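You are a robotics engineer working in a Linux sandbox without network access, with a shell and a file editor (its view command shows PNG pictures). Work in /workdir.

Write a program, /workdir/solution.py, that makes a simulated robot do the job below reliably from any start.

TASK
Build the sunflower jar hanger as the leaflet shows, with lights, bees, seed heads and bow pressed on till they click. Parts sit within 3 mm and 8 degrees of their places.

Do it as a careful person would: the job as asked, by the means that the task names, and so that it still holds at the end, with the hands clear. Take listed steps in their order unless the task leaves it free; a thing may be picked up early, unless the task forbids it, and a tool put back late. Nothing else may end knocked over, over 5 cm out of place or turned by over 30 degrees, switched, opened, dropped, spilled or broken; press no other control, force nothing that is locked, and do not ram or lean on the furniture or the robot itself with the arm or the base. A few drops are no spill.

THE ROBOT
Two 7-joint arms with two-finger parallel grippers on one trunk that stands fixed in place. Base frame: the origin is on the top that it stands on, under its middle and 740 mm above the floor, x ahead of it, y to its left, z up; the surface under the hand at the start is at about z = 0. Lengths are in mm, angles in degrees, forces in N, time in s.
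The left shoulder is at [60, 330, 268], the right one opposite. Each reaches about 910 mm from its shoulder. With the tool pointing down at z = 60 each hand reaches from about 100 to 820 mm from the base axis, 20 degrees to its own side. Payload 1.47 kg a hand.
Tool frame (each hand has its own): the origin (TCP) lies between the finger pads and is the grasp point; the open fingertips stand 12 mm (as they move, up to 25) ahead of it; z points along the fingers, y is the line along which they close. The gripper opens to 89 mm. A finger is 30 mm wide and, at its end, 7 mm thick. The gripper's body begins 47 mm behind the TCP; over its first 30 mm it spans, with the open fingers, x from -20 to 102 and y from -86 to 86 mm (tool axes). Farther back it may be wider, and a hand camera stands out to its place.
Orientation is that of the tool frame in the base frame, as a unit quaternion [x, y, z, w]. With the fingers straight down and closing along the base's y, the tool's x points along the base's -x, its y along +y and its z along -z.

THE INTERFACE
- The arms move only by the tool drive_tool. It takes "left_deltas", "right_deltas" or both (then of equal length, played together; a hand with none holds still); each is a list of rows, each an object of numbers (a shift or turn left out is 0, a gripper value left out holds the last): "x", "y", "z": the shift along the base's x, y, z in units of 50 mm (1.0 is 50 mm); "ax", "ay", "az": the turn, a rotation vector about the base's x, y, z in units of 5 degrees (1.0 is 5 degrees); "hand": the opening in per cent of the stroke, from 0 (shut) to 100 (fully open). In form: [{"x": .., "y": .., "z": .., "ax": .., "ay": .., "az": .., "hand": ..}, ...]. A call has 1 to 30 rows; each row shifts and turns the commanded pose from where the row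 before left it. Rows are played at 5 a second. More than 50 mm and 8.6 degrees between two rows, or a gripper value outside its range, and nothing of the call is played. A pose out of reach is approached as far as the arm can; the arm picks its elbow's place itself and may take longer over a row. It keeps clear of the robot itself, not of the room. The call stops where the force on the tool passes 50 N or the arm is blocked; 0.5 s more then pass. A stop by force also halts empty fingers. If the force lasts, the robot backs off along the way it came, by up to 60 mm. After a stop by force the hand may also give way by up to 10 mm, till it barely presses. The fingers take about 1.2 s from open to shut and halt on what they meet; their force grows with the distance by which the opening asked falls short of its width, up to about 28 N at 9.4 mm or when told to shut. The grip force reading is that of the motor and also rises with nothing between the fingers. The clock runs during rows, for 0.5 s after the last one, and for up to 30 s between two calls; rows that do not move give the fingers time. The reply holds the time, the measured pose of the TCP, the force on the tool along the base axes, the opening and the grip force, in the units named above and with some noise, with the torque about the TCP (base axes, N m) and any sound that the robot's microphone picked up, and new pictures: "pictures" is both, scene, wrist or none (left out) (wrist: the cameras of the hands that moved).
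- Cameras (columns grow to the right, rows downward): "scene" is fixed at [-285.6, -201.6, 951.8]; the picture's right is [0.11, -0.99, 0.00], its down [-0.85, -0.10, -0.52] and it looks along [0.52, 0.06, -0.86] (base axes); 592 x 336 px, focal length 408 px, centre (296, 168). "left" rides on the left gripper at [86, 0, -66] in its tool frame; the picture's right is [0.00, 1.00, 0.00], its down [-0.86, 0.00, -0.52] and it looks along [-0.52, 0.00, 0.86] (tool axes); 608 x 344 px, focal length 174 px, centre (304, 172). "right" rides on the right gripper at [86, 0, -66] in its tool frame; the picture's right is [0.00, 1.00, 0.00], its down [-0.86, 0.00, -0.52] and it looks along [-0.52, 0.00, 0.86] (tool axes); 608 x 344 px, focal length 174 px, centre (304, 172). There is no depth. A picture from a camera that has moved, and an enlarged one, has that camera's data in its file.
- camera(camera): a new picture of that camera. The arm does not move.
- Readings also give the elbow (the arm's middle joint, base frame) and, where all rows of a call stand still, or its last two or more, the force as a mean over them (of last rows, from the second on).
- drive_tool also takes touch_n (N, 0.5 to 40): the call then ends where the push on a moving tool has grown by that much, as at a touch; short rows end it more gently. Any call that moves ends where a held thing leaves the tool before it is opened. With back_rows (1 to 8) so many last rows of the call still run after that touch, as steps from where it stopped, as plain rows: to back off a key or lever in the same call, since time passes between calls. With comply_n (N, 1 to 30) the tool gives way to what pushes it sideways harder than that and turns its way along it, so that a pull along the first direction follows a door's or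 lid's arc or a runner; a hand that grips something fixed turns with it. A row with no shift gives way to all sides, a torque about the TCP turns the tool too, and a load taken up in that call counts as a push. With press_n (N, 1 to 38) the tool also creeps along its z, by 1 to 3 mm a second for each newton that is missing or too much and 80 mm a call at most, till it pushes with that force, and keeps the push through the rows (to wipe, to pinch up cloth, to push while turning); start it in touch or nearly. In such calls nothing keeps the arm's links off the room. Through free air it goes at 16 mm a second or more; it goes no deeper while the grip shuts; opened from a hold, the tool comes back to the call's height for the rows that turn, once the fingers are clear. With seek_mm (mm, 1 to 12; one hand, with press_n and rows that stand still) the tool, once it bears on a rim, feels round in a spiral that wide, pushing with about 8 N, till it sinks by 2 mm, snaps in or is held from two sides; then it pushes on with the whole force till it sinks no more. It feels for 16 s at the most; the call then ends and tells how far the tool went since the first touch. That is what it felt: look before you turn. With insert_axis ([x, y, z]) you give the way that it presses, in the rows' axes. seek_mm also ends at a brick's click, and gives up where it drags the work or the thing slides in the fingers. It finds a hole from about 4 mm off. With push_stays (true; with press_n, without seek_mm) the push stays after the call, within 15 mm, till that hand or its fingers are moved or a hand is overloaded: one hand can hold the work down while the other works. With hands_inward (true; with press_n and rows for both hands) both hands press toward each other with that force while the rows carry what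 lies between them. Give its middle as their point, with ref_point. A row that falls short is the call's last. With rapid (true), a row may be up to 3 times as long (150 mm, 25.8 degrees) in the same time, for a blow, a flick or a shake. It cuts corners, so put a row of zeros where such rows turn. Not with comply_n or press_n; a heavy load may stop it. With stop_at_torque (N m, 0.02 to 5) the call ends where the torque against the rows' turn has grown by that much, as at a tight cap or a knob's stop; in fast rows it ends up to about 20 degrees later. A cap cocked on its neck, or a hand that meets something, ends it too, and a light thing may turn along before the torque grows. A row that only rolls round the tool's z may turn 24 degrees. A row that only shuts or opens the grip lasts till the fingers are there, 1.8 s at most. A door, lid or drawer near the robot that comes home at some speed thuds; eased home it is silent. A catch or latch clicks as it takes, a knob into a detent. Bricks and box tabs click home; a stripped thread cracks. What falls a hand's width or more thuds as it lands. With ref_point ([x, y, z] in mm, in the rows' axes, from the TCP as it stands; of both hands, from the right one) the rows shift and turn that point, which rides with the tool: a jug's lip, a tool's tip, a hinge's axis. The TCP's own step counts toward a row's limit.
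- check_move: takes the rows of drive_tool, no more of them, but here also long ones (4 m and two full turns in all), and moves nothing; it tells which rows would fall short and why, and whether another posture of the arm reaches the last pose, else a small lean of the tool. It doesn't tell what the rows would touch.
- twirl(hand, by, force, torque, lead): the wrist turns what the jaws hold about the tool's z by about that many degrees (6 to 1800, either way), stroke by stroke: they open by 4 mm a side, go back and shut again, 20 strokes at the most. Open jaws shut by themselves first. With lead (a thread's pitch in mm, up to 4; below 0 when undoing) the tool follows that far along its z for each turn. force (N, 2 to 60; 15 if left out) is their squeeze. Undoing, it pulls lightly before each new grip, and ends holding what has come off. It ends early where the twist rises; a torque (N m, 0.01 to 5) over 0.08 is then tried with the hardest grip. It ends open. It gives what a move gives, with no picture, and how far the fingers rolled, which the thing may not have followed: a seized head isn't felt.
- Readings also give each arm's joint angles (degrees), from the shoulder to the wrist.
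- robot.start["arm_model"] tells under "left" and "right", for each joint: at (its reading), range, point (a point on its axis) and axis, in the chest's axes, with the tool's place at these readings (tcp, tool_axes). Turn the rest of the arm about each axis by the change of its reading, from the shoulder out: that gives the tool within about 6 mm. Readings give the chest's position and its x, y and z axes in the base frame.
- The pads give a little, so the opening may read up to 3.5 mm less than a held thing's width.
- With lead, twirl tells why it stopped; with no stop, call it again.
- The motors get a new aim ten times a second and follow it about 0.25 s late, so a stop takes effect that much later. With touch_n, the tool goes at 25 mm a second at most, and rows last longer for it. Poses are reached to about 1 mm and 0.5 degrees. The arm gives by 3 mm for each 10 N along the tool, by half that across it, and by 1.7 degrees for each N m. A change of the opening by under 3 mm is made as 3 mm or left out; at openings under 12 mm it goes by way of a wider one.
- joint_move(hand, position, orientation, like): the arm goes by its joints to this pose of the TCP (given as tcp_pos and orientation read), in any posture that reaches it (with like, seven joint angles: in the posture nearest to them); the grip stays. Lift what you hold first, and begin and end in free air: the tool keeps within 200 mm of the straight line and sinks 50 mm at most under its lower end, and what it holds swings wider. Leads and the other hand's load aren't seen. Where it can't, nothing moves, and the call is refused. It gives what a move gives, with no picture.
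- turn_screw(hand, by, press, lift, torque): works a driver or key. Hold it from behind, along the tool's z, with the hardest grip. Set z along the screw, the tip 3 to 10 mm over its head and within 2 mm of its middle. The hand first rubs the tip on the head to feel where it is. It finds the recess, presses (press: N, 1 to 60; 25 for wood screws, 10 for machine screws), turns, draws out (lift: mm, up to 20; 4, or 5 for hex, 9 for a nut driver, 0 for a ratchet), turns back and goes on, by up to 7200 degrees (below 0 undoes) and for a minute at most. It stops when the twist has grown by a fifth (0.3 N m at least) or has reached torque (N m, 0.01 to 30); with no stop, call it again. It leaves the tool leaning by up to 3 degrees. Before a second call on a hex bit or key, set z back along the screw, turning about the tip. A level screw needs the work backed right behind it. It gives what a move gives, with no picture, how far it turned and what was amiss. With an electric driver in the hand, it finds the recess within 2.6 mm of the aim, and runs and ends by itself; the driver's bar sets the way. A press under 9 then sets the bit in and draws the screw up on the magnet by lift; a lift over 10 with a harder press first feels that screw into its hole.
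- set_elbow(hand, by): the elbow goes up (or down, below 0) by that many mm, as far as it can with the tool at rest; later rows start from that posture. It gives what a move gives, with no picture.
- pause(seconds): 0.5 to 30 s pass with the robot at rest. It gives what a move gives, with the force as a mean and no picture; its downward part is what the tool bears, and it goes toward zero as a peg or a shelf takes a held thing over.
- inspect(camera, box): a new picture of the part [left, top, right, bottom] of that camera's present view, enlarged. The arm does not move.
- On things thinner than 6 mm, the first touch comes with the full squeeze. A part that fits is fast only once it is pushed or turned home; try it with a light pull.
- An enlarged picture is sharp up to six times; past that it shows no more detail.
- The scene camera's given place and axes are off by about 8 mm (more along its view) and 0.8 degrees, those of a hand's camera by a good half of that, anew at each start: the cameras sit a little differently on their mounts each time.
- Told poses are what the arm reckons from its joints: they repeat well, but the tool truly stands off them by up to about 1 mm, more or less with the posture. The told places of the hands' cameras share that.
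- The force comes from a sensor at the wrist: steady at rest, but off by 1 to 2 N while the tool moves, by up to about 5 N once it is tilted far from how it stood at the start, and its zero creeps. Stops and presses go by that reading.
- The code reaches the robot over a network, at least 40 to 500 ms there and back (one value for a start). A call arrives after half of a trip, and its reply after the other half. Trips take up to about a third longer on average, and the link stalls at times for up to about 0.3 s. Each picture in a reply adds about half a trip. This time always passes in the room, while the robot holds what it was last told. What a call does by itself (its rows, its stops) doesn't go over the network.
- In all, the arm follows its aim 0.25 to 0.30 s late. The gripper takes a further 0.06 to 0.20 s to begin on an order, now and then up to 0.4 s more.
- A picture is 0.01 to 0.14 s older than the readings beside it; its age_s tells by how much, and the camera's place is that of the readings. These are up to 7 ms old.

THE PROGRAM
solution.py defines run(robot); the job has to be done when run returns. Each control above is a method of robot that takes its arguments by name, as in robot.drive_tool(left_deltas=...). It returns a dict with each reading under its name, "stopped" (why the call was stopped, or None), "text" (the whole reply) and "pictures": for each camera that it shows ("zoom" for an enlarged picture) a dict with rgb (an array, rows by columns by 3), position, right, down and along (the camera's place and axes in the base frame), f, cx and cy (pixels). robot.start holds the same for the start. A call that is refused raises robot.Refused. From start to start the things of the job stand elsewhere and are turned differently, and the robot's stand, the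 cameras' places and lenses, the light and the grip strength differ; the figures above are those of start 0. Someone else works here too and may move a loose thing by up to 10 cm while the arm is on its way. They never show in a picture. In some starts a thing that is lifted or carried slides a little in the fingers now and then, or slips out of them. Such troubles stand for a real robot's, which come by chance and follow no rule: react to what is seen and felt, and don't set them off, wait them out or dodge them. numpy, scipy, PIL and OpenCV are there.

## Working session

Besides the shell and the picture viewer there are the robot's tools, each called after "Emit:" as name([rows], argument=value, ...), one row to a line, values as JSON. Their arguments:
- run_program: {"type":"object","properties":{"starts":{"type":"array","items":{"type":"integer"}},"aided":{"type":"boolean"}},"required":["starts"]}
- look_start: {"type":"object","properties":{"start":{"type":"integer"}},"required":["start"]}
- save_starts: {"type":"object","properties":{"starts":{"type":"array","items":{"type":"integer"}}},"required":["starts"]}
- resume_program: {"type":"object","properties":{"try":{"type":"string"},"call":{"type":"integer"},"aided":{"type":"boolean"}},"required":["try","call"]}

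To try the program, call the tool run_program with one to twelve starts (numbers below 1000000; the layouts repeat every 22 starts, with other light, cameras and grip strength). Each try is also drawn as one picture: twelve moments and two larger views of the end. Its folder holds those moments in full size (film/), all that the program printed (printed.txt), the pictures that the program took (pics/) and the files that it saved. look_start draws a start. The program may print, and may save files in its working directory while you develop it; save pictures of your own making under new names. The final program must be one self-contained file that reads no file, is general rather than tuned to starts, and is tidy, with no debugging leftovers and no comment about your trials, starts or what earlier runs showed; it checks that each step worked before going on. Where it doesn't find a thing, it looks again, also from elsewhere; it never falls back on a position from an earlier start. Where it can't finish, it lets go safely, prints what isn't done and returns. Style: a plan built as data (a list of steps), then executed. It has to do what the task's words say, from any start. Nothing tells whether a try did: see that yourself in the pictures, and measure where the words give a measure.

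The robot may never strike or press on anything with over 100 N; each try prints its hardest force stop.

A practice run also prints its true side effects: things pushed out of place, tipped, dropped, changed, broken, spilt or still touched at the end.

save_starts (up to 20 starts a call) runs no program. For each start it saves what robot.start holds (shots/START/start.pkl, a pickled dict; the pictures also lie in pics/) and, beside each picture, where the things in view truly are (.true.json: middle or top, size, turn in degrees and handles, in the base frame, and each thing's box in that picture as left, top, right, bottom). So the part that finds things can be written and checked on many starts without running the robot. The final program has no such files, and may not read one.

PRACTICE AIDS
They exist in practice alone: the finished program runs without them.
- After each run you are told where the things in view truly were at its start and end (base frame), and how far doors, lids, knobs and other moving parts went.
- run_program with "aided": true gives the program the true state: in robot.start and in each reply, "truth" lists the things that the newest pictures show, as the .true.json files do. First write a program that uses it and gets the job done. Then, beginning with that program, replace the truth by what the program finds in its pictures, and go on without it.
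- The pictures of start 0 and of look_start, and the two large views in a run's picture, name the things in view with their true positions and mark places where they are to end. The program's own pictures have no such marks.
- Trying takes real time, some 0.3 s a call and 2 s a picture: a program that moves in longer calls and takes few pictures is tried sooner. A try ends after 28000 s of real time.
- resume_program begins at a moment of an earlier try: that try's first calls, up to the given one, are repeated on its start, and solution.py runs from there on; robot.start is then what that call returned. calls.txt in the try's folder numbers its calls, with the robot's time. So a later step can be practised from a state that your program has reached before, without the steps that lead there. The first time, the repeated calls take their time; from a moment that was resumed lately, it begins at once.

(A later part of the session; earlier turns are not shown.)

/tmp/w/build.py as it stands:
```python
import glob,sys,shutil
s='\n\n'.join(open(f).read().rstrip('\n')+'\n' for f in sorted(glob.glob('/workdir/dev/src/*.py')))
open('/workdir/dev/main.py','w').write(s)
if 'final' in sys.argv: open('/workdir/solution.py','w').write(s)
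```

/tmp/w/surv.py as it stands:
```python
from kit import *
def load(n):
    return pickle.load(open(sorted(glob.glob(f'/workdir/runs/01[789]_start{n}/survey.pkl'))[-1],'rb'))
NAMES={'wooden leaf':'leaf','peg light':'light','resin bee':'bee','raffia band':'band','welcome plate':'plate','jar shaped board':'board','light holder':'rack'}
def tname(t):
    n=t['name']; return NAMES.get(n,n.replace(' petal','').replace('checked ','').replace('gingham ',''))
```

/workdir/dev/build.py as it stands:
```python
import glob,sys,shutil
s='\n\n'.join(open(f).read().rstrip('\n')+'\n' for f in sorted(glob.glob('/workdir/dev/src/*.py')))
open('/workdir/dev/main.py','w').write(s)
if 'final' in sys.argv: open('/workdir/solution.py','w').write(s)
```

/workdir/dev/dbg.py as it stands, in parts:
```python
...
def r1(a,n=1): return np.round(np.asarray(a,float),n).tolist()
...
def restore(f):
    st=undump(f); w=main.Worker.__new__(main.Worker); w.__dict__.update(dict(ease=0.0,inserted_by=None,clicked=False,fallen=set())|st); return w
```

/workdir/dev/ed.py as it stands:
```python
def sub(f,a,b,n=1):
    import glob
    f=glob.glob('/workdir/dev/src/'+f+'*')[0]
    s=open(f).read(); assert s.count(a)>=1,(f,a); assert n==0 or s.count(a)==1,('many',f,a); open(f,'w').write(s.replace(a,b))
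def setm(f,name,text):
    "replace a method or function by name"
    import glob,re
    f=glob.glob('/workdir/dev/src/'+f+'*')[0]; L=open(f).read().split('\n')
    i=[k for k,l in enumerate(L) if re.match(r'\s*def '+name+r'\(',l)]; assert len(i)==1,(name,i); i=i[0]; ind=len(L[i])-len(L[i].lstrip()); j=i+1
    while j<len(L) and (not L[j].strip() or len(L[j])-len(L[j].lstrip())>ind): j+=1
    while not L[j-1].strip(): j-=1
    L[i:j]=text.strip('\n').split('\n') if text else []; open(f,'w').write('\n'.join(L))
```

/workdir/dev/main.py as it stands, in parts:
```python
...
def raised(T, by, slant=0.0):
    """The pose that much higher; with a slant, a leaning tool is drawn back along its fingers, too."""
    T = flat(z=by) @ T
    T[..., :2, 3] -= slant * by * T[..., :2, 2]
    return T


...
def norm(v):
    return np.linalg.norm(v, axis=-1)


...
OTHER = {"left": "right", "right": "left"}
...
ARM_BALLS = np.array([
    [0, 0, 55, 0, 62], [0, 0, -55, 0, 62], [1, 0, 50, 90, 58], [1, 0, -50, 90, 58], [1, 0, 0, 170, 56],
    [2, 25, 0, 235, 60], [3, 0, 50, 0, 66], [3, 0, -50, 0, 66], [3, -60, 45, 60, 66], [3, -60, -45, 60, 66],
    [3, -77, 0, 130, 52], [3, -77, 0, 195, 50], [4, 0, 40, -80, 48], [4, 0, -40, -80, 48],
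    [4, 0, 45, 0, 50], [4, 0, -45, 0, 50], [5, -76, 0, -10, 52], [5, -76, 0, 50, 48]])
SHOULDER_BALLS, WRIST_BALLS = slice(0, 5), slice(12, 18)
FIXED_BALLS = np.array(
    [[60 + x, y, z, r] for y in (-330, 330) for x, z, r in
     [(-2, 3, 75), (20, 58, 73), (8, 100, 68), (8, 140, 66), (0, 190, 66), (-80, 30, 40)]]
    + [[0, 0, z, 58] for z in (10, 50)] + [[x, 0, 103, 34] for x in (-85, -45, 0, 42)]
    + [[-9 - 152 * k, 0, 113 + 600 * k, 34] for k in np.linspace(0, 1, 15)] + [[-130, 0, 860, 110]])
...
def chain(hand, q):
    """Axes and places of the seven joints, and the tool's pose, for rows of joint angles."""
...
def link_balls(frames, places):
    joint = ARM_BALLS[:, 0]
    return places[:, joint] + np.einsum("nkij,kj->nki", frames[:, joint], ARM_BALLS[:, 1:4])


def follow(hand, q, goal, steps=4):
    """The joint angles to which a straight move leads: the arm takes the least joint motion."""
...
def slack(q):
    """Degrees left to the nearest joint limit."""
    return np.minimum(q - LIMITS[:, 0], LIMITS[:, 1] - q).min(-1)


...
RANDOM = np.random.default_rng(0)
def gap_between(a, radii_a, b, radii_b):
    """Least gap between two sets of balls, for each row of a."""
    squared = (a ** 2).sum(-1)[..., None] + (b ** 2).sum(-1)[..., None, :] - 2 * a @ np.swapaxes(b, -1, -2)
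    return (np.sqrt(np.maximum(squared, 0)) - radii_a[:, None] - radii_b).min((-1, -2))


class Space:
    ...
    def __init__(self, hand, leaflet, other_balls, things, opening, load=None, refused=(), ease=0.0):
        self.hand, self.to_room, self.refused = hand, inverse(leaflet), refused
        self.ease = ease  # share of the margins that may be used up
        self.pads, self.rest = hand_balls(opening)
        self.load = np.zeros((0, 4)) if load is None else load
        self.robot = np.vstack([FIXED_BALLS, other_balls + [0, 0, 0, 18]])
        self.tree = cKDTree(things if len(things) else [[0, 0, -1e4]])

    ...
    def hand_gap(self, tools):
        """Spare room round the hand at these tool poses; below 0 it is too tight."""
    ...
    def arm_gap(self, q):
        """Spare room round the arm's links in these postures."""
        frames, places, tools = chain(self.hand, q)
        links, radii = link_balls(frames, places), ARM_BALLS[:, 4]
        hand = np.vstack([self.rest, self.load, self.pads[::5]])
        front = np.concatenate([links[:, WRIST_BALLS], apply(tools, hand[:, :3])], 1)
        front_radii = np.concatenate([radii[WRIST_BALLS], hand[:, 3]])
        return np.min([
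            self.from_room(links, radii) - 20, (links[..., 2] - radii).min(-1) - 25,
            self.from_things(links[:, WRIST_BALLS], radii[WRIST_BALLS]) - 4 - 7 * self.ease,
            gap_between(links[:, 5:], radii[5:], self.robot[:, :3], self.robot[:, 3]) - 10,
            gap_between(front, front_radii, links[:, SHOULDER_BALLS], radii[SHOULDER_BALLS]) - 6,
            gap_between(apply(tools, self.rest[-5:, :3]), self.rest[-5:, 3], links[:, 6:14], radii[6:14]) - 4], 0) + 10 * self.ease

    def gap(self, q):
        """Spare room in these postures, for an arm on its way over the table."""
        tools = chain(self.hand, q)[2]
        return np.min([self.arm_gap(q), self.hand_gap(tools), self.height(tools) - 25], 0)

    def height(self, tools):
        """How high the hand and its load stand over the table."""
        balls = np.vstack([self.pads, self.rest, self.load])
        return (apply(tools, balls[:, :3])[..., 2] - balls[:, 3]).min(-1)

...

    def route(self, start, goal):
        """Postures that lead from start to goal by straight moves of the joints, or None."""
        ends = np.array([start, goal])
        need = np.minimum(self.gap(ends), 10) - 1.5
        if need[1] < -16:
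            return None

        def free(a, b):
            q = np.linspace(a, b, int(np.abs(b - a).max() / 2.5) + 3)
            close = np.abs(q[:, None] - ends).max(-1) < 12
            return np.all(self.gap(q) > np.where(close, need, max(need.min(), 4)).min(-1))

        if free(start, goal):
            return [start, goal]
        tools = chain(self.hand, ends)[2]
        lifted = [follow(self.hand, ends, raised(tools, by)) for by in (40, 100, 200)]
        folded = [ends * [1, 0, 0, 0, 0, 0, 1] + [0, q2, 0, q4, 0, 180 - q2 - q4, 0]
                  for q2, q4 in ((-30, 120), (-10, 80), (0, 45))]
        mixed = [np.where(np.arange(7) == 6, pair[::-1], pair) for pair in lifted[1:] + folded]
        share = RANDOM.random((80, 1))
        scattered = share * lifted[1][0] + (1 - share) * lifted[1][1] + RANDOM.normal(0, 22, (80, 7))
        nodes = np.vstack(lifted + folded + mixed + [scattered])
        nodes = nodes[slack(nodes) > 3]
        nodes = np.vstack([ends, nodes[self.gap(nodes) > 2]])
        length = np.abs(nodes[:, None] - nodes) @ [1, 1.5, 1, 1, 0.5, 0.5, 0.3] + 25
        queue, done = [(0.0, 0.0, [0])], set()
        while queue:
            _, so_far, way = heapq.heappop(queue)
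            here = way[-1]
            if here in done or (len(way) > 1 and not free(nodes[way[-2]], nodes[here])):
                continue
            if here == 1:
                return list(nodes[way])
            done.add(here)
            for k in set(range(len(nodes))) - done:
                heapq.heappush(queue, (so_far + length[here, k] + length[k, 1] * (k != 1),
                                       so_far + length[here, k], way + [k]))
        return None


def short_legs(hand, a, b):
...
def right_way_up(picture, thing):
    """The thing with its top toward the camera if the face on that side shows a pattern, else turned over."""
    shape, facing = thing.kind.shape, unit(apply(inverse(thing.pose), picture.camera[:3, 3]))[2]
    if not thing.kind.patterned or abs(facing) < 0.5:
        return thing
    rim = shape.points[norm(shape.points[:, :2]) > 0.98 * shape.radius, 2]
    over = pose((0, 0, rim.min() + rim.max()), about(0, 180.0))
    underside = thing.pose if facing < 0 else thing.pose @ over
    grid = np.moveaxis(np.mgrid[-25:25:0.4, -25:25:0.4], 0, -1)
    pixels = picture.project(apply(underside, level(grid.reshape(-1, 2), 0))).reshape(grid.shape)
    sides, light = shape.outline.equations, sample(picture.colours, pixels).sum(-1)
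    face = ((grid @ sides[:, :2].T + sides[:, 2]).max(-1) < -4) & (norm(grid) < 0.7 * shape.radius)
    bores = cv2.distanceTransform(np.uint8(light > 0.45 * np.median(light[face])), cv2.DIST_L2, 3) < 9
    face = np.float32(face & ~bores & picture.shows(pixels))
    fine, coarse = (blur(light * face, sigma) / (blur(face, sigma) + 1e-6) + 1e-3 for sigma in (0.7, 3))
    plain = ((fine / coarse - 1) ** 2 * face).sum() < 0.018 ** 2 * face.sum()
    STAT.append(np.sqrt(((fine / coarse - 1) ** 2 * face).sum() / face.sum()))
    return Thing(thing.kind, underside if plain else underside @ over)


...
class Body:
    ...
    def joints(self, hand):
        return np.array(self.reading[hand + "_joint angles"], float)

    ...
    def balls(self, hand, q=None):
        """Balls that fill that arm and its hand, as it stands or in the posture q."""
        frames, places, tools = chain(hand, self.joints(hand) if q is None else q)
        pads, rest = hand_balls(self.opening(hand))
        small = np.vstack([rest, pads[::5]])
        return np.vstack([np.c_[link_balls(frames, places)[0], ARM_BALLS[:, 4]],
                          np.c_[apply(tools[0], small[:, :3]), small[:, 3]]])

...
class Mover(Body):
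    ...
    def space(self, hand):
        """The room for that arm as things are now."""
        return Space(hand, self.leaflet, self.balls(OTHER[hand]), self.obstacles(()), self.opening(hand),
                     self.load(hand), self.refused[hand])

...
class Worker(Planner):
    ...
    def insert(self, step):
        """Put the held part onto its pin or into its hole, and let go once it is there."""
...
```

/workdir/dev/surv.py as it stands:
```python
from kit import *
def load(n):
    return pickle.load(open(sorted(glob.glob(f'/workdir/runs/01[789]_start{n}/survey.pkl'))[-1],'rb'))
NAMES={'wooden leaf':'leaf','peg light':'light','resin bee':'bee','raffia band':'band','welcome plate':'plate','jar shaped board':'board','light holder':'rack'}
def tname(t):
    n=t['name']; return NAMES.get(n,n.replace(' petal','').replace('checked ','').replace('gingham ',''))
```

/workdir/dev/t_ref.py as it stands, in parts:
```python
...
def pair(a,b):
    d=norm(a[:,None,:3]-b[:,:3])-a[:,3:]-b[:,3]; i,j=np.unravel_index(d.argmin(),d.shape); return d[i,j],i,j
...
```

```bash
cd /workdir; grep -n "" runs/033_start18/log.txt | awk -F: '{split($2,a," "); if (a[1]+0>=1292 && a[1]+0<=1306) print; else if (p) print; p=(a[1]+0>=1292 && a[1]+0<=1304)}' | cut -d: -f2- | cut -c1-300 | head -36; cat dev/src/20_arm.py
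```

```text
1292 1785.8 drive_tool {'right_deltas': (1, {'hand': 40.72})} [233.2, 300.6, 77.2] q [73.2, 45.9, -8.5, 77.7, 35.4, 61.4, -105.0] F [1.5, 0.0, -0.5] w 36.0  
1293 1787.2 drive_tool {'right_deltas': (4, {'z': 0.3})} [234.4, 299.7, 133.9] q [72.6, 41.6, -8.5, 75.7, 33.0, 66.9, -101.7] F [1.4, 0.0, -0.8] w 36.5  
REFUSED joint_move {'hand': 'left', 'position': [165.0, 713.3, 507.3], 'like': [-73.8, -5.2, -0.6, 75.2, -0.3, 109.9, -135.6]} it found no way there; nothing moved
1294 1789.2 joint_move {'hand': 'left', 'position': [305.1, 516.3, 555.6], 'like': [-35.8, -15.3, -0.9, 75.4, -0.4, 119.8, -135.6]} [304.1, 517.3, 555.5] q [-33.1, -15.3, -2.9, 75.4, -1.1, 119.9, -135.0] F [-0.7, -1.8, -1.5] w 88.8  
REFUSED joint_move {'hand': 'left', 'position': [165.0, 713.3, 507.3], 'like': [-73.8, -5.2, -0.6, 75.2, -0.3, 109.9, -135.6]} it found no way there; nothing moved
1295 1791.3 joint_move {'hand': 'left', 'position': [258.1, 622.9, 533.3], 'like': [-53.5, -10.2, -1.8, 75.3, -0.7, 114.9, -135.3]} [258.3, 622.2, 533.0] q [-49.9, -10.2, -4.5, 75.3, -1.2, 115.1, -134.9] F [0.2, -1.2, -1.6] w 88.8  
REFUSED joint_move {'hand': 'left', 'position': [165.0, 713.3, 507.3], 'like': [-73.8, -5.2, -0.6, 75.2, -0.3, 109.9, -135.6]} it found no way there; nothing moved
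1296 1792.5 joint_move {'hand': 'left', 'position': [217.8, 670.8, 520.5], 'like': [-61.9, -7.7, -2.6, 75.3, -0.8, 112.5, -135.2]} [217.9, 670.3, 520.4] q [-53.4, -7.7, -9.7, 75.2, -1.8, 112.7, -134.3] F [-0.1, -1.6, -1.7] w 88.8  
REFUSED joint_move {'hand': 'left', 'position': [165.0, 713.3, 507.3], 'like': [-73.8, -5.2, -0.6, 75.2, -0.3, 109.9, -135.6]} it found no way there; nothing moved
1297 1794.3 drive_tool {'left_deltas': (5, {'x': -0.211, 'y': 0.172, 'z': -0.052, 'ax': 0.012, 'ay': -0.007, 'az': 0.383})} [165.2, 713.2, 506.9] q [-57.3, -5.5, -15.5, 75.4, -1.6, 109.8, -134.2] F [-0.3, -1.6, -1.9] w 88.8  
REFUSED joint_move {'hand': 'left', 'position': [-115.3, 773.4, 445.3], 'like': [-103.6, 4.8, -7.8, 75.2, -0.8, 99.9, -142.1]} it found no way there; nothing moved
1298 1796.4 drive_tool {'left_deltas': (3, {'x': -0.189, 'y': 0.115, 'z': -0.043, 'ax': 0.011, 'ay': 0.015, 'az': 0.254})} [137.1, 730.5, 500.6] q [-59.1, -4.4, -18.1, 75.5, -1.9, 108.5, -135.1] F [-0.4, -1.7, -1.3] w 88.8  
REFUSED joint_move {'hand': 'left', 'position': [106.1, 745.5, 493.4], 'like': [-68.9, -2.9, -13.6, 75.4, -1.4, 107.3, -136.2]} it found no way there; nothing moved
1299 1797.8 drive_tool {'left_deltas': (3, {'x': -0.207, 'y': 0.1, 'z': -0.048, 'ax': 0.005, 'ay': 0.013, 'az': 0.271})} [105.4, 745.3, 494.0] q [-61.1, -3.2, -20.9, 75.5, -1.9, 107.2, -135.7] F [-0.3, -1.3, -1.6] w 88.8  
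REFUSED joint_move {'hand': 'left', 'position': [38.3, 767.6, 478.5], 'like': [-80.5, -0.4, -11.6, 75.3, -1.2, 104.8, -138.1]} it found no way there; nothing moved
1300 1799.5 drive_tool {'left_deltas': (3, {'x': -0.215, 'y': 0.083, 'z': -0.05, 'ax': 0.002, 'ay': 0.016, 'az': 0.242})} [73.5, 758.1, 486.5] q [-63.3, -1.9, -23.6, 75.5, -1.5, 105.9, -137.1] F [-0.2, -2.0, -1.4] w 88.8  
REFUSED joint_move {'hand': 'left', 'position': [38.3, 767.6, 478.5], 'like': [-80.5, -0.4, -11.6, 75.3, -1.2, 104.8, -138.1]} it found no way there; nothing moved
1301 1800.8 drive_tool {'left_deltas': (3, {'x': -0.235, 'y': 0.063, 'z': -0.053, 'ax': -0.011, 'ay': 0.033, 'az': 0.271})} [58.6, 762.0, 482.6] q [-63.9, -1.4, -24.8, 75.7, -2.0, 105.4, -137.1] F [-0.3, -1.5, -0.6] w 88.8 stopped in row 3 (left hand): the arm was blocked (upper arm on the ot 
REFUSED joint_move {'hand': 'left', 'position': [-412.0, 602.5, 367.9], 'like': [-150.0, 15.0, -0.0, 75.0, -0.0, 90.0, -77.1]} it found no way there; nothing moved
1302 1802.5 drive_tool {'left_deltas': (4, {'x': -0.276, 'y': 0.058, 'z': -0.059, 'ax': 0.009, 'ay': 0.028, 'az': 0.754})} [58.5, 762.1, 482.5] q [-63.8, -1.4, -24.9, 75.7, -2.0, 105.4, -136.9] F [0.0, -1.9, -1.1] w 88.8 stopped in row 2 (left hand): the arm was blocked (arm near the other  
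REFUSED joint_move {'hand': 'left', 'position': [-412.0, 602.5, 367.9], 'like': [-150.0, 15.0, -0.0, 75.0, -0.0, 90.0, -16.9]} it found no way there; nothing moved
1303 1804.2 drive_tool {'left_deltas': (4, {'x': -0.275, 'y': 0.057, 'z': -0.058, 'ax': 0.025, 'ay': 0.025, 'az': 1.126})} [58.9, 762.0, 482.5] q [-63.8, -1.4, -24.9, 75.7, -2.0, 105.4, -136.9] F [-0.3, -1.5, -1.4] w 88.8 stopped in row 2 (left hand): the arm was blocked (arm near the other  
REFUSED joint_move {'hand': 'left', 'position': [-412.0, 602.5, 367.9], 'like': [-150.0, 15.0, -0.0, 75.0, -0.0, 90.0, -136.9]} it found no way there; nothing moved
1304 1805.9 drive_tool {'left_deltas': (4, {'x': -0.277, 'y': 0.058, 'z': -0.058, 'ax': 0.003, 'ay': 0.027, 'az': 0.376})} [58.2, 762.1, 482.4] q [-63.7, -1.4, -25.0, 75.7, -2.0, 105.4, -137.0] F [-0.1, -1.5, -1.3] w 88.8 stopped in row 2 (left hand): the arm was blocked (arm near the other  
REFUSED joint_move {'hand': 'left', 'position': [-412.0, 602.5, 367.9], 'like': [-150.0, 15.0, -0.0, 75.0, -0.0, 90.0, -150.0]} it found no way there; nothing moved
1305 1807.6 drive_tool {'left_deltas': (4, {'x': -0.274, 'y': 0.057, 'z': -0.058, 'ax': 0.001, 'ay': 0.028, 'az': 0.29})} [57.7, 762.4, 482.3] q [-63.7, -1.3, -25.2, 75.6, -2.0, 105.4, -137.2] F [0.2, -1.7, -1.4] w 88.8 stopped in row 2 (left hand): the arm was blocked (arm near the other  
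1306 1809.2 drive_tool {'left_deltas': (4, {'x': -0.277, 'y': 0.057, 'z': -0.057, 'ax': 0.014, 'ay': 0.028, 'az': 0.752})} [58.2, 762.5, 482.2] q [-63.6, -1.3, -25.2, 75.6, -2.0, 105.4, -137.2] F [-0.1, -1.9, -1.6] w 88.8 stopped in row 1 (left hand): the arm was blocked (arm near the other  
# ---------------------------------------------------------------- the robot's build

HANDS = ("left", "right")
OTHER = {"left": "right", "right": "left"}
SHOULDER = {"left": np.array([60.0, 330.0, 268.0]), "right": np.array([60.0, -330.0, 268.0])}
SENSE = {"left": np.array([-1, 1, -1, 1, -1, 1, -1]), "right": np.ones(7)}
AXES = (2, 1, 2, 1, 2, 1, 2)
LINKS = np.array([[0, 0, 0], [0, 0, 0], [52.5, 0, 293], [-77.5, 0, 342.5], [0, 0, 0], [-76, 0, 247], [0, 0, 0]])
LIMITS = np.array([[-175, 175], [-116, 118], [-175, 175], [30, 181], [-175, 175], [-95, 178], [-175, 175]])
TOOL_AXES = about(2, 180.0)
CAMERA_MOUNT = pose((86, 0, -66), about(1, -31.1) @ about(2, 90.0))
STROKE = 88.9

# Balls that fill the links: joint that carries it, centre from that joint, radius.
ARM_BALLS = np.array([
    [0, 0, 55, 0, 62], [0, 0, -55, 0, 62], [1, 0, 50, 90, 58], [1, 0, -50, 90, 58], [1, 0, 0, 170, 56],
    [2, 25, 0, 235, 60], [3, 0, 50, 0, 66], [3, 0, -50, 0, 66], [3, -60, 45, 60, 66], [3, -60, -45, 60, 66],
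    [3, -77, 0, 130, 52], [3, -77, 0, 195, 50], [4, 0, 40, -80, 48], [4, 0, -40, -80, 48],
    [4, 0, 45, 0, 50], [4, 0, -45, 0, 50], [5, -76, 0, -10, 52], [5, -76, 0, 50, 48]])
SHOULDER_BALLS, WRIST_BALLS = slice(0, 5), slice(12, 18)
FIXED_BALLS = np.array(
    [[60 + x, y, z, r] for y in (-330, 330) for x, z, r in
     [(-2, 3, 75), (20, 58, 73), (8, 100, 68), (8, 140, 66), (0, 190, 66), (-80, 30, 40)]]
    + [[0, 0, z, 58] for z in (10, 50)] + [[x, 0, 103, 34] for x in (-85, -45, 0, 42)]
    + [[-9 - 152 * k, 0, 113 + 600 * k, 34] for k in np.linspace(0, 1, 15)] + [[-130, 0, 860, 110]])


def hand_balls(opening):
    """Balls that fill the hand (tool frame): those of the finger pads, and the others."""
    tip, y = fingertip(opening), opening / 2
    pads = [[x, s * (y + 3.5), tip - z, 3.8] for s in (-1, 1) for x in (-11.5, -4, 4, 11.5) for z in (3.8, 11)]
    pads += [[x, s * (y + 5.5), tip - z, 6.5] for s in (-1, 1) for x in (-9, 0, 9) for z in (20, 32)]
    rest = [[0, s * dy, z, r] for s in (-1, 1) for dy, z, r in [
        (y + 12, tip - 46, 15), (y + 23, tip - 62, 17), (y + 38, tip - 73, 15), (30, -72, 28), (y / 2 + 30, -85, 22), (16, -105, 36)]]
    rest += [[-42, side, z, 17] for side in (-7, 7) for z in (-91, -107)] + [[0, 44, -163, 11]]
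    rest += [[0, 0, -135, 46], [0, 0, -165, 42], [90, 0, -82, 25], [66, 0, -100, 10], [48, 0, -113, 10]]
    return np.array(pads), np.array(rest, float)


def chain(hand, q):
    """Axes and places of the seven joints, and the tool's pose, for rows of joint angles."""
    q = np.atleast_2d(q) * SENSE[hand]
    R, p = np.eye(3), np.tile(SHOULDER[hand], (len(q), 1))
    frames, places = [], []
    for i in range(7):
        R = R @ about(AXES[i], q[:, i])
        frames.append(R)
        places.append(p)
        p = p + R @ LINKS[i]
    T = np.tile(np.eye(4), (len(q), 1, 1))
    T[:, :3, :3], T[:, :3, 3] = R @ TOOL_AXES, p
    return np.stack(frames, 1), np.stack(places, 1), T


def link_balls(frames, places):
    joint = ARM_BALLS[:, 0]
    return places[:, joint] + np.einsum("nkij,kj->nki", frames[:, joint], ARM_BALLS[:, 1:4])


def follow(hand, q, goal, steps=4):
    """The joint angles to which a straight move leads: the arm takes the least joint motion."""
    q = np.array(q, float, ndmin=2)
    for left in [*range(steps, 0, -1), 1, 1]:
        frames, places, T = chain(hand, q)
        axes = frames[:, range(7), :, AXES].swapaxes(0, 1) * SENSE[hand][:, None]
        J = np.concatenate([np.cross(axes, T[:, None, :3, 3] - places) / 1000, axes], -1)
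        error = difference(T, goal) * np.repeat([1e-3, np.pi / 180], 3) / left
        q += np.degrees(J @ np.linalg.solve(J.swapaxes(1, 2) @ J + 1e-5 * np.eye(6), error[..., None]))[..., 0]
    return q


def give(hand, q):
    """How far the tool gives way for each newton on it, as a matrix."""
    frames, places, (T,) = chain(hand, q)
    J = np.cross(frames[0, range(7), :, AXES], T[:3, 3] - places[0]) / 1000
    return J.T @ J + 0.12 * np.eye(3) + 0.16 * np.outer(T[:3, 2], T[:3, 2])


def slack(q):
    """Degrees left to the nearest joint limit."""
    return np.minimum(q - LIMITS[:, 0], LIMITS[:, 1] - q).min(-1)


def postures(hand, tools, least_slack):
    """Joint angles that reach the tool poses, and for each row the index of its pose."""
    upper, fore = LINKS[2], LINKS[3]
    rolls = np.arange(-168.0, 169.0, 6.0)
    index, q7 = np.repeat(np.arange(len(tools)), len(rolls)), np.tile(rolls, len(tools))
    R6 = tools[index, :3, :3] @ TOOL_AXES @ about(2, -q7)
    wrist = tools[index, :3, 3] - R6 @ LINKS[5] - SHOULDER[hand]
    bend = (norm(wrist) ** 2 - upper @ upper - fore @ fore) / (2 * norm(upper) * norm(fore))
    q4 = np.degrees(np.arccos(np.clip(bend, -1, 1)) + np.arctan2(upper[0], upper[2]) - np.arctan2(fore[0], fore[2]))
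    line = unit(upper + about(1, q4) @ fore)
    across = np.cross([0, 1.0, 0], line)
    forearm = about(1, q4) @ UP
    w = unit(wrist)
    slope = np.sum(R6[:, :, 1] * w, -1)
    e1 = unit(R6[:, :, 1] - slope[:, None] * w)
    cos = -np.sum(forearm * line, -1) * slope / (np.sum(forearm * across, -1) * np.sqrt(1.000001 - slope ** 2))
    k = np.flatnonzero((np.abs(bend) < 1) & (np.abs(cos) < 1))
    rows = []
    for side in (1, -1):
        n = cos[k, None] * e1[k] + side * np.sqrt(1 - cos[k, None] ** 2) * np.cross(w[k], e1[k])
        R3 = (np.stack([n, np.cross(w[k], n), w[k]], -1)
              @ np.stack([across[k], np.cross(line[k], across[k]), line[k]], 1))
        rest = (R3 @ about(1, q4[k])).swapaxes(1, 2) @ R6[k]
        for s in (1, -1):
            q = np.degrees(np.column_stack([
                np.arctan2(s * R3[:, 1, 2], s * R3[:, 0, 2]), s * np.arccos(np.clip(R3[:, 2, 2], -1, 1)),
                np.arctan2(s * R3[:, 2, 1], -s * R3[:, 2, 0]), np.radians(q4[k]),
                np.arctan2(-rest[:, 0, 1], rest[:, 1, 1]), np.arctan2(-rest[:, 2, 0], rest[:, 2, 2]),
                np.radians(q7[k])]))
            rows.append(q * SENSE[hand])
    q, index = np.concatenate(rows), np.tile(index[k], 4)
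    keep = (slack(q) > least_slack) & (np.abs(q[:, 2]) < 110) & (np.abs(q[:, 4]) < 150)
    return q[keep], index[keep]


def awkwardness(q):
    """Low for a posture with the elbow up, away from the limits and from full stretch."""
    return ((q[:, 2] / 70) ** 2 + (q[:, 4] / 110) ** 2 + np.maximum(25 - slack(q), 0) / 15
            + np.maximum(np.abs(q[:, 1]) - 60, 0) / 40)
```

```bash
cd /workdir/dev; cat > t_v.py <<'E'
from dbg import *
w=restore('/workdir/runs/033_start18/st/1297_trouble.pkl')
R=w.balls('right'); print(w.joints('right'))
for q in ([2.4,-25.2,-1.0,75.2,-0.7,130.1,-135.5],[-33.1,-15.3,-2.9,75.4,-1.1,119.9,-135.0],[-49.9,-10.2,-4.5,75.3,-1.2,115.1,-134.9],[-57.3,-5.5,-15.5,75.4,-1.6,109.8,-134.2],[-63.9,-1.4,-24.8,75.7,-2.0,105.4,-137.1],[-73.8,-5.2,-0.6,75.2,-0.3,109.9,-135.6],[-110,5,0,75,0,100,-135],[-150,15,0,75,0,90,-135]):
    L=w.balls('left',np.array(q)); D=norm(L[:,None,:3]-R[:,:3])-L[:,3,None]-R[:,3]; print(q[0],r1(D.min(1)[:10],0),np.unravel_index(D.argmin(),D.shape))
# the same gap over all joint moves of the stored runs
import re,ast
for f in sorted(glob.glob('/workdir/runs/031_*/log.txt')+glob.glob('/workdir/runs/033_*/log.txt')):
    Q={}; low=[]; ref=0; blk=0
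    for l in open(f):
        if l.startswith('REFUSED'): ref+=1; continue
        m=re.search(r" q (\[[^\]]*\])",l)
        if not m: continue
        h='left' if "'left" in l else 'right'; q=np.array(ast.literal_eval(m[1])); blk+='blocked' in l
        if len(Q)==2 and 'joint_move' in l:
            O=w.balls(OTHER[h],Q[OTHER[h]]); fr,pl,_=chain(h,np.linspace(Q[h],q,12)); L=link_balls(fr,pl)[:,:5]; low.append(gap_between(L,ARM_BALLS[:5,4],O[:,:3],O[:,3]).min())
        Q[h]=q
    print(f[14:-8],'refused',ref,'blocked',blk,r1(sorted(low)[:8],0))
E
python3 t_v.py
```

```text
[  72.5   41.6   -8.5   75.8   33.    66.9 -101.7]
2.4 [59.0, 58.0, 124.0, 123.0, 182.0, 199.0, 239.0, 191.0, 276.0, 234.0] (np.int64(1), np.int64(37))
-33.1 [86.0, 25.0, 131.0, 85.0, 142.0, 153.0, 215.0, 132.0, 252.0, 189.0] (np.int64(1), np.int64(37))
-49.9 [95.0, 11.0, 132.0, 69.0, 126.0, 144.0, 211.0, 129.0, 256.0, 194.0] (np.int64(1), np.int64(37))
-57.3 [97.0, 5.0, 131.0, 64.0, 121.0, 145.0, 217.0, 143.0, 270.0, 215.0] (np.int64(1), np.int64(37))
-63.9 [99.0, 1.0, 130.0, 62.0, 119.0, 150.0, 222.0, 158.0, 281.0, 234.0] (np.int64(1), np.int64(37))
-73.8 [101.0, -3.0, 132.0, 60.0, 116.0, 140.0, 212.0, 139.0, 265.0, 211.0] (np.int64(1), np.int64(37))
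-110 [99.0, 1.0, 131.0, 64.0, 130.0, 170.0, 239.0, 195.0, 306.0, 275.0] (np.int64(1), np.int64(37))
-150 [80.0, 34.0, 128.0, 97.0, 161.0, 211.0, 260.0, 264.0, 337.0, 344.0] (np.int64(1), np.int64(37))
031_start0 refused 25 blocked 0 [4.0, 9.0, 11.0, 13.0, 23.0, 54.0, 98.0, 121.0]
031_start1 refused 2 blocked 0 [35.0, 132.0, 363.0, 365.0, 371.0, 382.0, 383.0, 384.0]
031_start10 refused 0 blocked 0 [84.0, 111.0, 136.0, 394.0, 394.0, 400.0, 400.0, 401.0]
031_start12 refused 4 blocked 0 [157.0, 246.0, 377.0, 377.0, 379.0, 381.0, 382.0, 382.0]
031_start13 refused 0 blocked 0 [163.0, 376.0, 378.0, 378.0, 378.0, 379.0, 379.0, 383.0]
031_start17 refused 2 blocked 0 [54.0, 162.0, 265.0, 360.0, 364.0, 376.0, 377.0, 378.0]
031_start18 refused 0 blocked 0 [76.0, 170.0, 379.0, 379.0, 384.0, 386.0, 391.0, 391.0]
031_start19 refused 2 blocked 0 [149.0, 150.0, 160.0, 171.0, 366.0, 366.0, 387.0, 390.0]
031_start2 refused 2 blocked 0 [158.0, 173.0, 176.0, 373.0, 388.0, 388.0, 388.0, 388.0]
031_start21 refused 0 blocked 0 [160.0, 173.0, 350.0, 350.0, 363.0, 364.0, 372.0, 375.0]
031_start4 refused 1 blocked 0 [125.0, 308.0, 389.0, 389.0, 390.0, 395.0, 395.0, 396.0]
031_start7 refused 0 blocked 0 [160.0, 176.0, 355.0, 365.0, 366.0, 376.0, 379.0, 380.0]
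033_start10 refused 4 blocked 0 [32.0, 46.0, 68.0, 85.0, 95.0, 110.0, 144.0, 249.0]
033_start12 refused 2 blocked 0 [26.0, 52.0, 97.0, 106.0, 120.0, 376.0, 376.0, 378.0]
033_start17 refused 1 blocked 0 [49.0, 53.0, 88.0, 91.0, 92.0, 108.0, 163.0, 228.0]
033_start18 refused 42 blocked 8 [-1.0, -1.0, 3.0, 7.0, 10.0, 20.0, 22.0, 22.0]
033_start19 refused 3 blocked 0 [32.0, 43.0, 150.0, 172.0, 257.0, 287.0, 314.0, 331.0]
033_start7 refused 13 blocked 0 [6.0, 9.0, 19.0, 74.0, 158.0, 173.0, 177.0, 178.0]
```

```bash
cd /workdir; grep -A1 REFUSED runs/031_start0/log.txt | grep -v '^--' | cut -c1-210 | head -24; grep -h REFUSED runs/03[13]_*/log.txt | sed 's/.*} //' | sort | uniq -c; grep -B3 -A6 "TROUBLE.*no free way" runs/031_start[04]/trace.txt | cut -d/ -f3- | cut -c1-200 | head -50
```

```text
REFUSED joint_move {'hand': 'right', 'position': [240.5, -328.5, 99.1], 'like': [83.9, -42.5, -59.7, 160.7, 134.2, -54.4, 132.1]} it found no way there; nothing moved
REFUSED joint_move {'hand': 'right', 'position': [467.7, -406.9, 203.1], 'like': [55.2, -26.3, -44.7, 148.8, 102.4, -29.3, 123.7]} it found no way there; nothing moved
183 228.9 joint_move {'hand': 'right', 'position': [538.5, -432.5, 260.2], 'like': [40.8, -18.2, -37.1, 142.9, 86.6, -16.7, 119.5]} [538.6, -432.4, 260.1] q [38.1, -17.6, -34.9, 142.9, 86.9, -15.6, 119.6] F [0.
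REFUSED joint_move {'hand': 'right', 'position': [163.0, -714.5, 507.4], 'like': [-75.0, -5.0, 0.0, 75.0, 0.0, 110.0, -20.6]} it found no way there; nothing moved
476 587.9 joint_move {'hand': 'right', 'position': [31.4, -768.3, 477.2], 'like': [-93.6, 0.0, -0.2, 75.0, 0.2, 105.0, -20.5]} [32.7, -768.4, 477.7] q [-100.1, -0.2, 6.4, 75.3, 0.2, 104.8, -20.3] F [0.4, 1.0, -
REFUSED joint_move {'hand': 'right', 'position': [163.0, -714.5, 507.4], 'like': [-75.0, -5.0, 0.0, 75.0, 0.0, 110.0, -20.6]} it found no way there; nothing moved
REFUSED joint_move {'hand': 'right', 'position': [102.2, -746.8, 492.8], 'like': [-87.6, -2.6, 3.2, 75.2, 0.1, 107.4, -20.5]} it found no way there; nothing moved
477 589.2 joint_move {'hand': 'right', 'position': [68.4, -758.9, 485.1], 'like': [-93.8, -1.4, 4.8, 75.2, 0.2, 106.1, -20.4]} [68.1, -759.2, 485.0] q [-97.2, -1.4, 8.2, 75.3, 0.0, 106.0, -20.6] F [-0.2, 0.8, -
REFUSED joint_move {'hand': 'right', 'position': [163.0, -714.5, 507.4], 'like': [-75.0, -5.0, 0.0, 75.0, 0.0, 110.0, -20.6]} it found no way there; nothing moved
REFUSED joint_move {'hand': 'right', 'position': [134.3, -731.8, 500.4], 'like': [-84.8, -3.8, 5.0, 75.1, 0.2, 108.6, -20.6]} it found no way there; nothing moved
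479 591.9 drive_tool {'right_deltas': (3, {'x': 0.21, 'y': 0.099, 'z': 0.05, 'ax': -0.005, 'ay': 0.001, 'az': 0.313})} [134.0, -732.1, 500.2] q [-91.9, -3.8, 11.5, 75.1, 0.7, 108.7, -21.2] F [0.3, 0.2, -0.4] w 
REFUSED joint_move {'hand': 'right', 'position': [163.0, -714.5, 507.4], 'like': [-75.0, -5.0, 0.0, 75.0, 0.0, 110.0, -20.6]} it found no way there; nothing moved
480 593.3 drive_tool {'right_deltas': (3, {'x': 0.194, 'y': 0.117, 'z': 0.048, 'ax': 0.007, 'ay': -0.003, 'az': 0.312})} [162.7, -714.6, 507.9] q [-89.5, -5.3, 13.1, 75.1, 1.1, 109.9, -21.4] F [0.4, 0.7, -0.7] 
REFUSED joint_move {'hand': 'right', 'position': [201.1, -856.5, 367.9], 'like': [-75.0, 15.0, 0.0, 75.0, 0.0, 90.0, -21.4]} it found no way there; nothing moved
REFUSED joint_move {'hand': 'right', 'position': [178.4, -792.3, 445.4], 'like': [-82.2, 4.8, 6.6, 75.0, 0.6, 100.0, -21.4]} it found no way there; nothing moved
REFUSED joint_move {'hand': 'right', 'position': [169.5, -754.8, 478.8], 'like': [-85.9, -0.2, 9.8, 75.1, 0.8, 104.9, -21.4]} it found no way there; nothing moved
REFUSED joint_move {'hand': 'right', 'position': [165.9, -734.9, 494.0], 'like': [-87.7, -2.8, 11.5, 75.1, 1.0, 107.4, -21.4]} it found no way there; nothing moved
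481 596.0 drive_tool {'right_deltas': (2, {'x': 0.032, 'y': -0.203, 'z': -0.139, 'ax': -0.001, 'ay': -0.046, 'az': 0.022})} [166.3, -734.6, 493.7] q [-89.1, -3.0, 12.8, 75.4, 1.1, 107.2, -21.8] F [0.4, 0.6, -0.
REFUSED joint_move {'hand': 'right', 'position': [169.5, -754.8, 478.8], 'like': [-85.9, -0.2, 9.8, 75.1, 0.8, 104.9, -21.4]} it found no way there; nothing moved
482 597.3 drive_tool {'right_deltas': (2, {'x': 0.032, 'y': -0.202, 'z': -0.149, 'ax': 0.008, 'ay': -0.033, 'az': -0.018})} [169.5, -754.6, 478.4] q [-88.8, -0.3, 12.6, 75.2, 1.0, 104.9, -21.7] F [0.4, 0.6, -0.
REFUSED joint_move {'hand': 'right', 'position': [178.4, -792.3, 445.4], 'like': [-82.2, 4.8, 6.6, 75.0, 0.6, 100.0, -21.4]} it found no way there; nothing moved
REFUSED joint_move {'hand': 'right', 'position': [173.3, -773.9, 462.6], 'like': [-85.5, 2.3, 9.6, 75.1, 0.8, 102.4, -21.5]} it found no way there; nothing moved
483 598.7 drive_tool {'right_deltas': (2, {'x': 0.038, 'y': -0.193, 'z': -0.158, 'ax': 0.003, 'ay': -0.023, 'az': 0.002})} [173.6, -774.4, 463.3] q [-88.2, 2.4, 12.5, 74.8, 0.4, 102.5, -21.3] F [0.4, 0.7, -0.5]
REFUSED joint_move {'hand': 'right', 'position': [178.4, -792.3, 445.4], 'like': [-82.2, 4.8, 6.6, 75.0, 0.6, 100.0, -21.4]} it found no way there; nothing moved
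    103 it found no way there; nothing moved
trace.txt-[285 332s] STEP welcome plate real 390
trace.txt-[285 332s]  plan welcome plate cpu0 plate@[84.8, -61.5, 4.5] y-97.6 l0.0 left c5.6 tilt14 open 66 ease 0.0  
trace.txt-[288 338s] PRINT welcome plate: there is no free way for the left arm
trace.txt:[288 338s] TROUBLE Trouble there is no free way for the left arm
trace.txt-[288 338s]  plan welcome plate cpu0 plate@[84.8, -61.5, 4.5] y-97.6 l0.0 left c6.0 tilt14 open 66 ease 0.0  
trace.txt-[296 350s]   stock [85.0, -62.0] 85.7 cpu1 found ['plate@[85.4, -61.2, 4.5] y-97.6 l0.0 T[86.0, -62.0, 5.0] y-7.0 tilt0 z[0.0, 9.0]', 'light@[137.1, -109.6, 6.2] y-143.5 l89.0 T[137.0, -111.
trace.txt-[302 362s]   picked w 53.2
trace.txt-[308 368s]   held q1.02 n 1 moved [0.5, 0.0, -0.0, 0.1, -0.0, 0.2] w 53.2 plate@[320.3, -124.1, 37.2] y-131.5 l0.3 T[320.0, -124.0, 37.0] y-41.0 tilt0 z[33.0, 42.0]
trace.txt-[309 368s]   board q0.98 n 1 moved [1.1, -0.1, 0.4] [-0.02, -0.05, -0.06]
trace.txt-[312 375s]   lower F 4 left -0.2 off [0.1, -0.4] F [-0.5, -0.2, 0.3]
--
trace.txt-[776 1028s] STEP light 5 real 1135
trace.txt-[776 1028s]  plan light 5 cpu1 light@[-76.4, 35.4, 6.2] y68.8 l89.0 left c17.0 tilt60 open 43 ease 0.3 slant -> [143.0, -40.0]
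trace.txt-[777 1031s] PRINT light 5: there is no free way for the left arm
trace.txt:[777 1031s] TROUBLE Trouble there is no free way for the left arm
trace.txt-[777 1031s]  plan light 5 cpu1 light@[-76.4, 35.4, 6.2] y68.8 l89.0 left c17.8 tilt52 open 43 ease 0.3 slant -> [143.0, -40.0]
trace.txt-[777 1031s] PRINT light 5: there is no free way for the left arm
trace.txt:[777 1031s] TROUBLE Trouble there is no free way for the left arm
trace.txt-[777 1031s]  plan light 5 cpu1 light@[-76.4, 35.4, 6.2] y68.8 l89.0 right c18.7 tilt60 open 43 ease 0.3 slant -> [171.0, -36.0]
trace.txt-[782 1048s] PRINT light 5: there is no free way for the right arm
trace.txt:[782 1048s] TROUBLE Trouble there is no free way for the right arm
trace.txt-[782 1048s]  plan light 5 cpu1 light@[-76.4, 35.4, 6.2] y68.8 l89.0 left c20.9 tilt60 open 43 ease 0.3 slant -> [185.0, -40.0]
trace.txt-[782 1048s] PRINT light 5: there is no free way for the left arm
trace.txt:[782 1048s] TROUBLE Trouble there is no free way for the left arm
trace.txt-[782 1048s]  plan light 5 cpu1 light@[-76.4, 35.4, 6.2] y68.8 l89.0 right c21.3 tilt52 open 43 ease 0.3 slant -> [171.0, -36.0]
trace.txt-[791 1070s]   stock [-76.0, 35.0] 61.55 cpu1 found ['light@[-76.7, 35.2, 6.2] y68.8 l89.0 T[-75.0, 36.0, 6.0] y163.0 tilt89 z[-2.0, 14.0]'] unk 44 known 9
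trace.txt-[797 1082s]   picked w 34.4
trace.txt-[797 1082s] PRINT light 5: there is no free way for the right arm
trace.txt:[797 1082s] TROUBLE Trouble there is no free way for the right arm
trace.txt-[798 1086s] PRINT light 5: there is no free way for the right arm
trace.txt:[798 1086s] TROUBLE Trouble there is no free way for the right arm
trace.txt-[798 1086s] PRINT light 5: there is no free way for the right arm
trace.txt:[798 1086s] TROUBLE Trouble there is no free way for the right arm
trace.txt-[807 1101s]   stock [50.0, -158.0] 120 cpu0 found [] unk 0 known 8
trace.txt-[809 1107s]   lower F 2 left 0.1 off [0.3, 0.2] F [0.3, 1.0, 0.4]
trace.txt-[812 1111s]  plan light 5 cpu1 light@[49.5, -157.8, 6.2] y120.0 l89.0 left c9.0 tilt0 open 25 ease 0.0  -> [164.0, -61.0]
trace.txt-[828 1136s]   stock [50.0, -158.0] 61.55 cpu0 found ['light@[50.7, -157.3, 6.2] y119.3 l89.0 T[50.0, -156.0, 6.0] y-147.0 tilt89 z[-2.0, 14.0]'] unk 0 known 9
trace.txt-[834 1147s]   picked w 12.3
trace.txt-[839 1151s]   stock [156.0, -75.0] 120 cpu0 found [] unk 0 known 8
--
trace.txt-[272 360s] STEP welcome plate real 417
trace.txt-[272 360s]  plan welcome plate cpu0 plate@[-73.1, 100.1, 4.5] y-145.1 l0.0 left c5.2 tilt0 open 66 ease 0.0  
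trace.txt-[275 367s] PRINT welcome plate: there is no free way for the left arm
trace.txt:[275 367s] TROUBLE Trouble there is no free way for the left arm
trace.txt-[275 367s]  plan welcome plate cpu0 plate@[-73.1, 100.1, 4.5] y-145.1 l0.0 left c7.6 tilt14 open 66 ease 0.0  
trace.txt-[275 367s] PRINT welcome plate: there is no free way for the left arm
trace.txt:[275 367s] TROUBLE Trouble there is no free way for the left arm
trace.txt-[275 367s]  plan welcome plate cpu0 plate@[-73.1, 100.1, 4.5] y-145.1 l0.0 left c8.1 tilt14 open 66 ease 0.0  
trace.txt-[283 386s]   stock [-73.0, 100.0] 85.7 cpu1 found ['plate@[-72.9, 101.0, 4.5] y-145.1 l0.0 T[-74.0, 101.0, 5.0] y-55.0 tilt0 z[0.0, 9.0]'] unk 0 known 18
trace.txt-[289 399s]   picked w 53.2
```

```bash
cd /workdir/dev; cat > t_route.py <<'E'
from dbg import *
def cases():
    for tr in sorted(glob.glob('/workdir/runs/03[13]_*/trace.txt')):
        seen=set()
        for l in open(tr):
            if 'TROUBLE' in l and 'no free way' in l:
                n=int(l[1:].split()[0]); hand=l.split()[-2]
                if n in seen: continue
                seen.add(n); yield tr[:-9]+f'st/{n:04d}_trouble.pkl',hand
if __name__=='__main__':
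  for f,hand in cases():
    w=restore(f); q=w.refused[hand][-1]; s=w.space(hand); ends=np.array([w.joints(hand),q]); T=chain(hand,ends)[2]; t0=time.time()
    ok=[s.route(ends[0],q) for _ in range(4)]
    print(f[14:-12],hand,'arm',r1(s.arm_gap(ends)),'hand',r1(s.hand_gap(T)),'h',r1(s.height(T)-25,0),r1(T[:,:3,3],0),[o and len(o) for o in ok],'%.1fs'%((time.time()-t0)/4))
E
python3 t_route.py
```

```text
031_start0/st/0288 left arm [21.0, 21.0] hand [21.0, 2.8] h [462.0, 40.0] [[-222.0, 611.0, 507.0], [85.0, -62.0, 87.0]] [4, None, 4, None] 1.3s
031_start0/st/0777 left arm [21.0, 11.2] hand [21.0, 18.5] h [65.0, 38.0] [[258.0, -146.0, 114.0], [-145.0, 63.0, 88.0]] [None, None, None, None] 1.2s
031_start0/st/0782 right arm [21.0, 14.3] hand [21.0, 21.0] h [459.0, 38.0] [[163.0, -715.0, 507.0], [-153.0, 66.0, 86.0]] [None, None, None, None] 1.4s
031_start0/st/0797 right arm [21.0, 21.0] hand [19.6, 21.0] h [28.0, 30.0] [[-146.0, 63.0, 87.0], [180.0, -53.0, 88.0]] [None, None, None, None] 3.2s
031_start0/st/0798 right arm [21.0, 21.0] hand [16.2, 21.0] h [40.0, 30.0] [[-145.0, 63.0, 99.0], [-50.0, -158.0, 88.0]] [None, None, None, None] 2.6s
031_start4/st/0275 left arm [21.0, 21.0] hand [21.0, 21.0] h [543.0, 40.0] [[60.0, 542.0, 588.0], [-73.0, 100.0, 87.0]] [None, None, None, None] 1.0s
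031_start4/st/0289 left arm [21.0, 21.0] hand [21.0, 21.0] h [33.0, 33.0] [[-71.0, 101.0, 87.0], [105.0, -130.0, 87.0]] [None, None, None, None] 5.4s
031_start4/st/0290 left arm [21.0, 21.0] hand [21.0, 21.0] h [33.0, 33.0] [[-72.0, 101.0, 87.0], [104.0, -132.0, 87.0]] [None, None, None, None] 4.3s
```

```bash
cd /workdir/dev; cat > /tmp/e.py <<'E'
import sys; sys.path.insert(0,'/workdir/dev')
from ed import *
setm('30','route','''
    def route(self, start, goal):
        """Postures that lead from start to goal by straight moves of the joints, or None."""
        ends = np.array([start, goal])
        need = np.minimum(self.gap(ends), 10) - 1.5
        if need[1] < -16:
            return None

        def toward(a, b):
            """Where a straight move from a to b has to end; b itself if the way is free."""
            q = np.linspace(a, b, int(np.abs(b - a).max() / 2.5) + 3)
            close = np.abs(q[:, None] - ends).max(-1) < 12
            free = self.gap(q) > np.where(close, need, max(need.min(), 4)).min(-1)
            return b if free.all() else q[max(np.argmin(free) - 2, 0)]

        if toward(start, goal) is goal:
            return [start, goal]
        tools = chain(self.hand, ends)[2]
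        lifted = [follow(self.hand, ends, raised(tools, by)) for by in (40, 100, 200)]
        folded = [ends * [1, 0, 0, 0, 0, 0, 1] + [0, q2, 0, q4, 0, 180 - q2 - q4, 0]
                  for q2, q4 in ((-30, 120), (-10, 80), (0, 45))]
        mixed = [np.where(np.arange(7) == 6, pair[::-1], pair) for pair in lifted[1:] + folded]
        scattered = start + RANDOM.random((1500, 1)) * (goal - start) + RANDOM.normal(0, 35, (1500, 7))
        usual, others = (q[slack(q) > 3] for q in (np.vstack(lifted + folded + mixed), scattered))
        return (shortest_way(np.vstack([ends, usual[self.gap(usual) > 2]]), toward)
                or shortest_way(np.vstack([ends, *explore(start, goal, np.vstack([usual, others]), toward)]), toward))


def joint_distance(a, b):
    return np.abs(a - b) @ [1, 1.5, 1, 1, 0.5, 0.5, 0.3]


def explore(start, goal, aims, toward):
    """Grow ways from both ends toward the aims till two of them meet; returns the postures along these."""
    def grow(ways, aim):
        way = ways[np.argmin(joint_distance(np.array([way[-1] for way in ways]), aim))]
        ways.append(way + [toward(way[-1], aim)])
        return ways[-1][-1]

    trees = [[[start]], [[goal]]]
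    for aim in aims:
        trees.reverse()
        reached = grow(trees[0], aim)
        if grow(trees[1], reached) is reached:
            return trees[0][-1][1:] + trees[1][-1][1:-1]
    return []


def shortest_way(nodes, toward):
    """The shortest free way from the first of these postures to the second, by way of the others; or None."""
    length, nodes = joint_distance(nodes[:, None], nodes) + 25, list(nodes)
    queue, done = [(0.0, 0.0, [0])], set()
    while queue:
        _, so_far, way = heapq.heappop(queue)
        here = way[-1]
        if here in done or (len(way) > 1 and toward(nodes[way[-2]], nodes[here]) is not nodes[here]):
            continue
        if here == 1:
            return [nodes[k] for k in way]
        done.add(here)
        for k in set(range(len(nodes))) - done:
            heapq.heappush(queue, (so_far + length[here, k] + length[k, 1] * (k != 1), so_far + length[here, k], way + [k]))
    return None
''')
sub('30','''        self.robot = np.vstack([FIXED_BALLS, other_balls + [0, 0, 0, 18]])
''','''        self.other = other_balls + [0, 0, 0, 18]
        self.robot = np.vstack([FIXED_BALLS, self.other])
''')
sub('30','''            gap_between(links[:, 5:], radii[5:], self.robot[:, :3], self.robot[:, 3]) - 10,
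''','''            gap_between(links[:, SHOULDER_BALLS], radii[SHOULDER_BALLS], self.other[:, :3], self.other[:, 3]),
            gap_between(links[:, 5:], radii[5:], self.robot[:, :3], self.robot[:, 3]) - 10,
''')
sub('50','''    bores = cv2.distanceTransform(np.uint8(light > 0.45 *''','''    bores = cv2.distanceTransform(np.uint8(light > 0.35 *''')
sub('50','for sigma in (0.7, 3))','for sigma in (1, 6))')
sub('50','0.018 ** 2','0.027 ** 2')
E
python3 /tmp/e.py; python3 build.py; sed -i 's/\[o and len(o) for o in ok\]/[o and (len(o),round(float(joint_distance(np.array(o[1:]),np.array(o[:-1])).sum()\/joint_distance(*ends)),1)) for o in ok]/' t_route.py; python3 t_route.py
```

```text
031_start0/st/0288 left arm [21.0, 21.0] hand [21.0, 2.8] h [462.0, 40.0] [[-222.0, 611.0, 507.0], [85.0, -62.0, 87.0]] [(4, 1.9), (4, 2.0), (4, 1.9), (5, 2.3)] 1.0s
031_start0/st/0777 left arm [21.0, 11.2] hand [21.0, 18.5] h [65.0, 38.0] [[258.0, -146.0, 114.0], [-145.0, 63.0, 88.0]] [(5, 2.7), (7, 3.8), (5, 2.8), (4, 2.4)] 2.2s
031_start0/st/0782 right arm [21.0, 14.3] hand [21.0, 21.0] h [459.0, 38.0] [[163.0, -715.0, 507.0], [-153.0, 66.0, 86.0]] [(4, 2.0), (4, 1.9), (5, 2.1), (5, 2.4)] 2.4s
031_start0/st/0797 right arm [21.0, 21.0] hand [19.6, 21.0] h [28.0, 30.0] [[-146.0, 63.0, 87.0], [180.0, -53.0, 88.0]] [(5, 2.2), (4, 2.4), (5, 2.3), (7, 2.2)] 5.1s
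031_start0/st/0798 right arm [21.0, 21.0] hand [16.2, 21.0] h [40.0, 30.0] [[-145.0, 63.0, 99.0], [-50.0, -158.0, 88.0]] [(4, 1.8), None, None, None] 5.6s
031_start4/st/0275 left arm [21.0, 21.0] hand [21.0, 21.0] h [543.0, 40.0] [[60.0, 542.0, 588.0], [-73.0, 100.0, 87.0]] [(7, 1.8), (5, 1.5), (5, 1.5), (5, 2.1)] 1.8s
031_start4/st/0289 left arm [21.0, 21.0] hand [21.0, 21.0] h [33.0, 33.0] [[-71.0, 101.0, 87.0], [105.0, -130.0, 87.0]] [(5, 2.1), (5, 1.6), (4, 1.6), (4, 1.5)] 2.8s
031_start4/st/0290 left arm [21.0, 21.0] hand [21.0, 21.0] h [33.0, 33.0] [[-72.0, 101.0, 87.0], [104.0, -132.0, 87.0]] [(5, 1.5), (5, 1.5), (5, 1.5), (4, 1.3)] 2.3s
```

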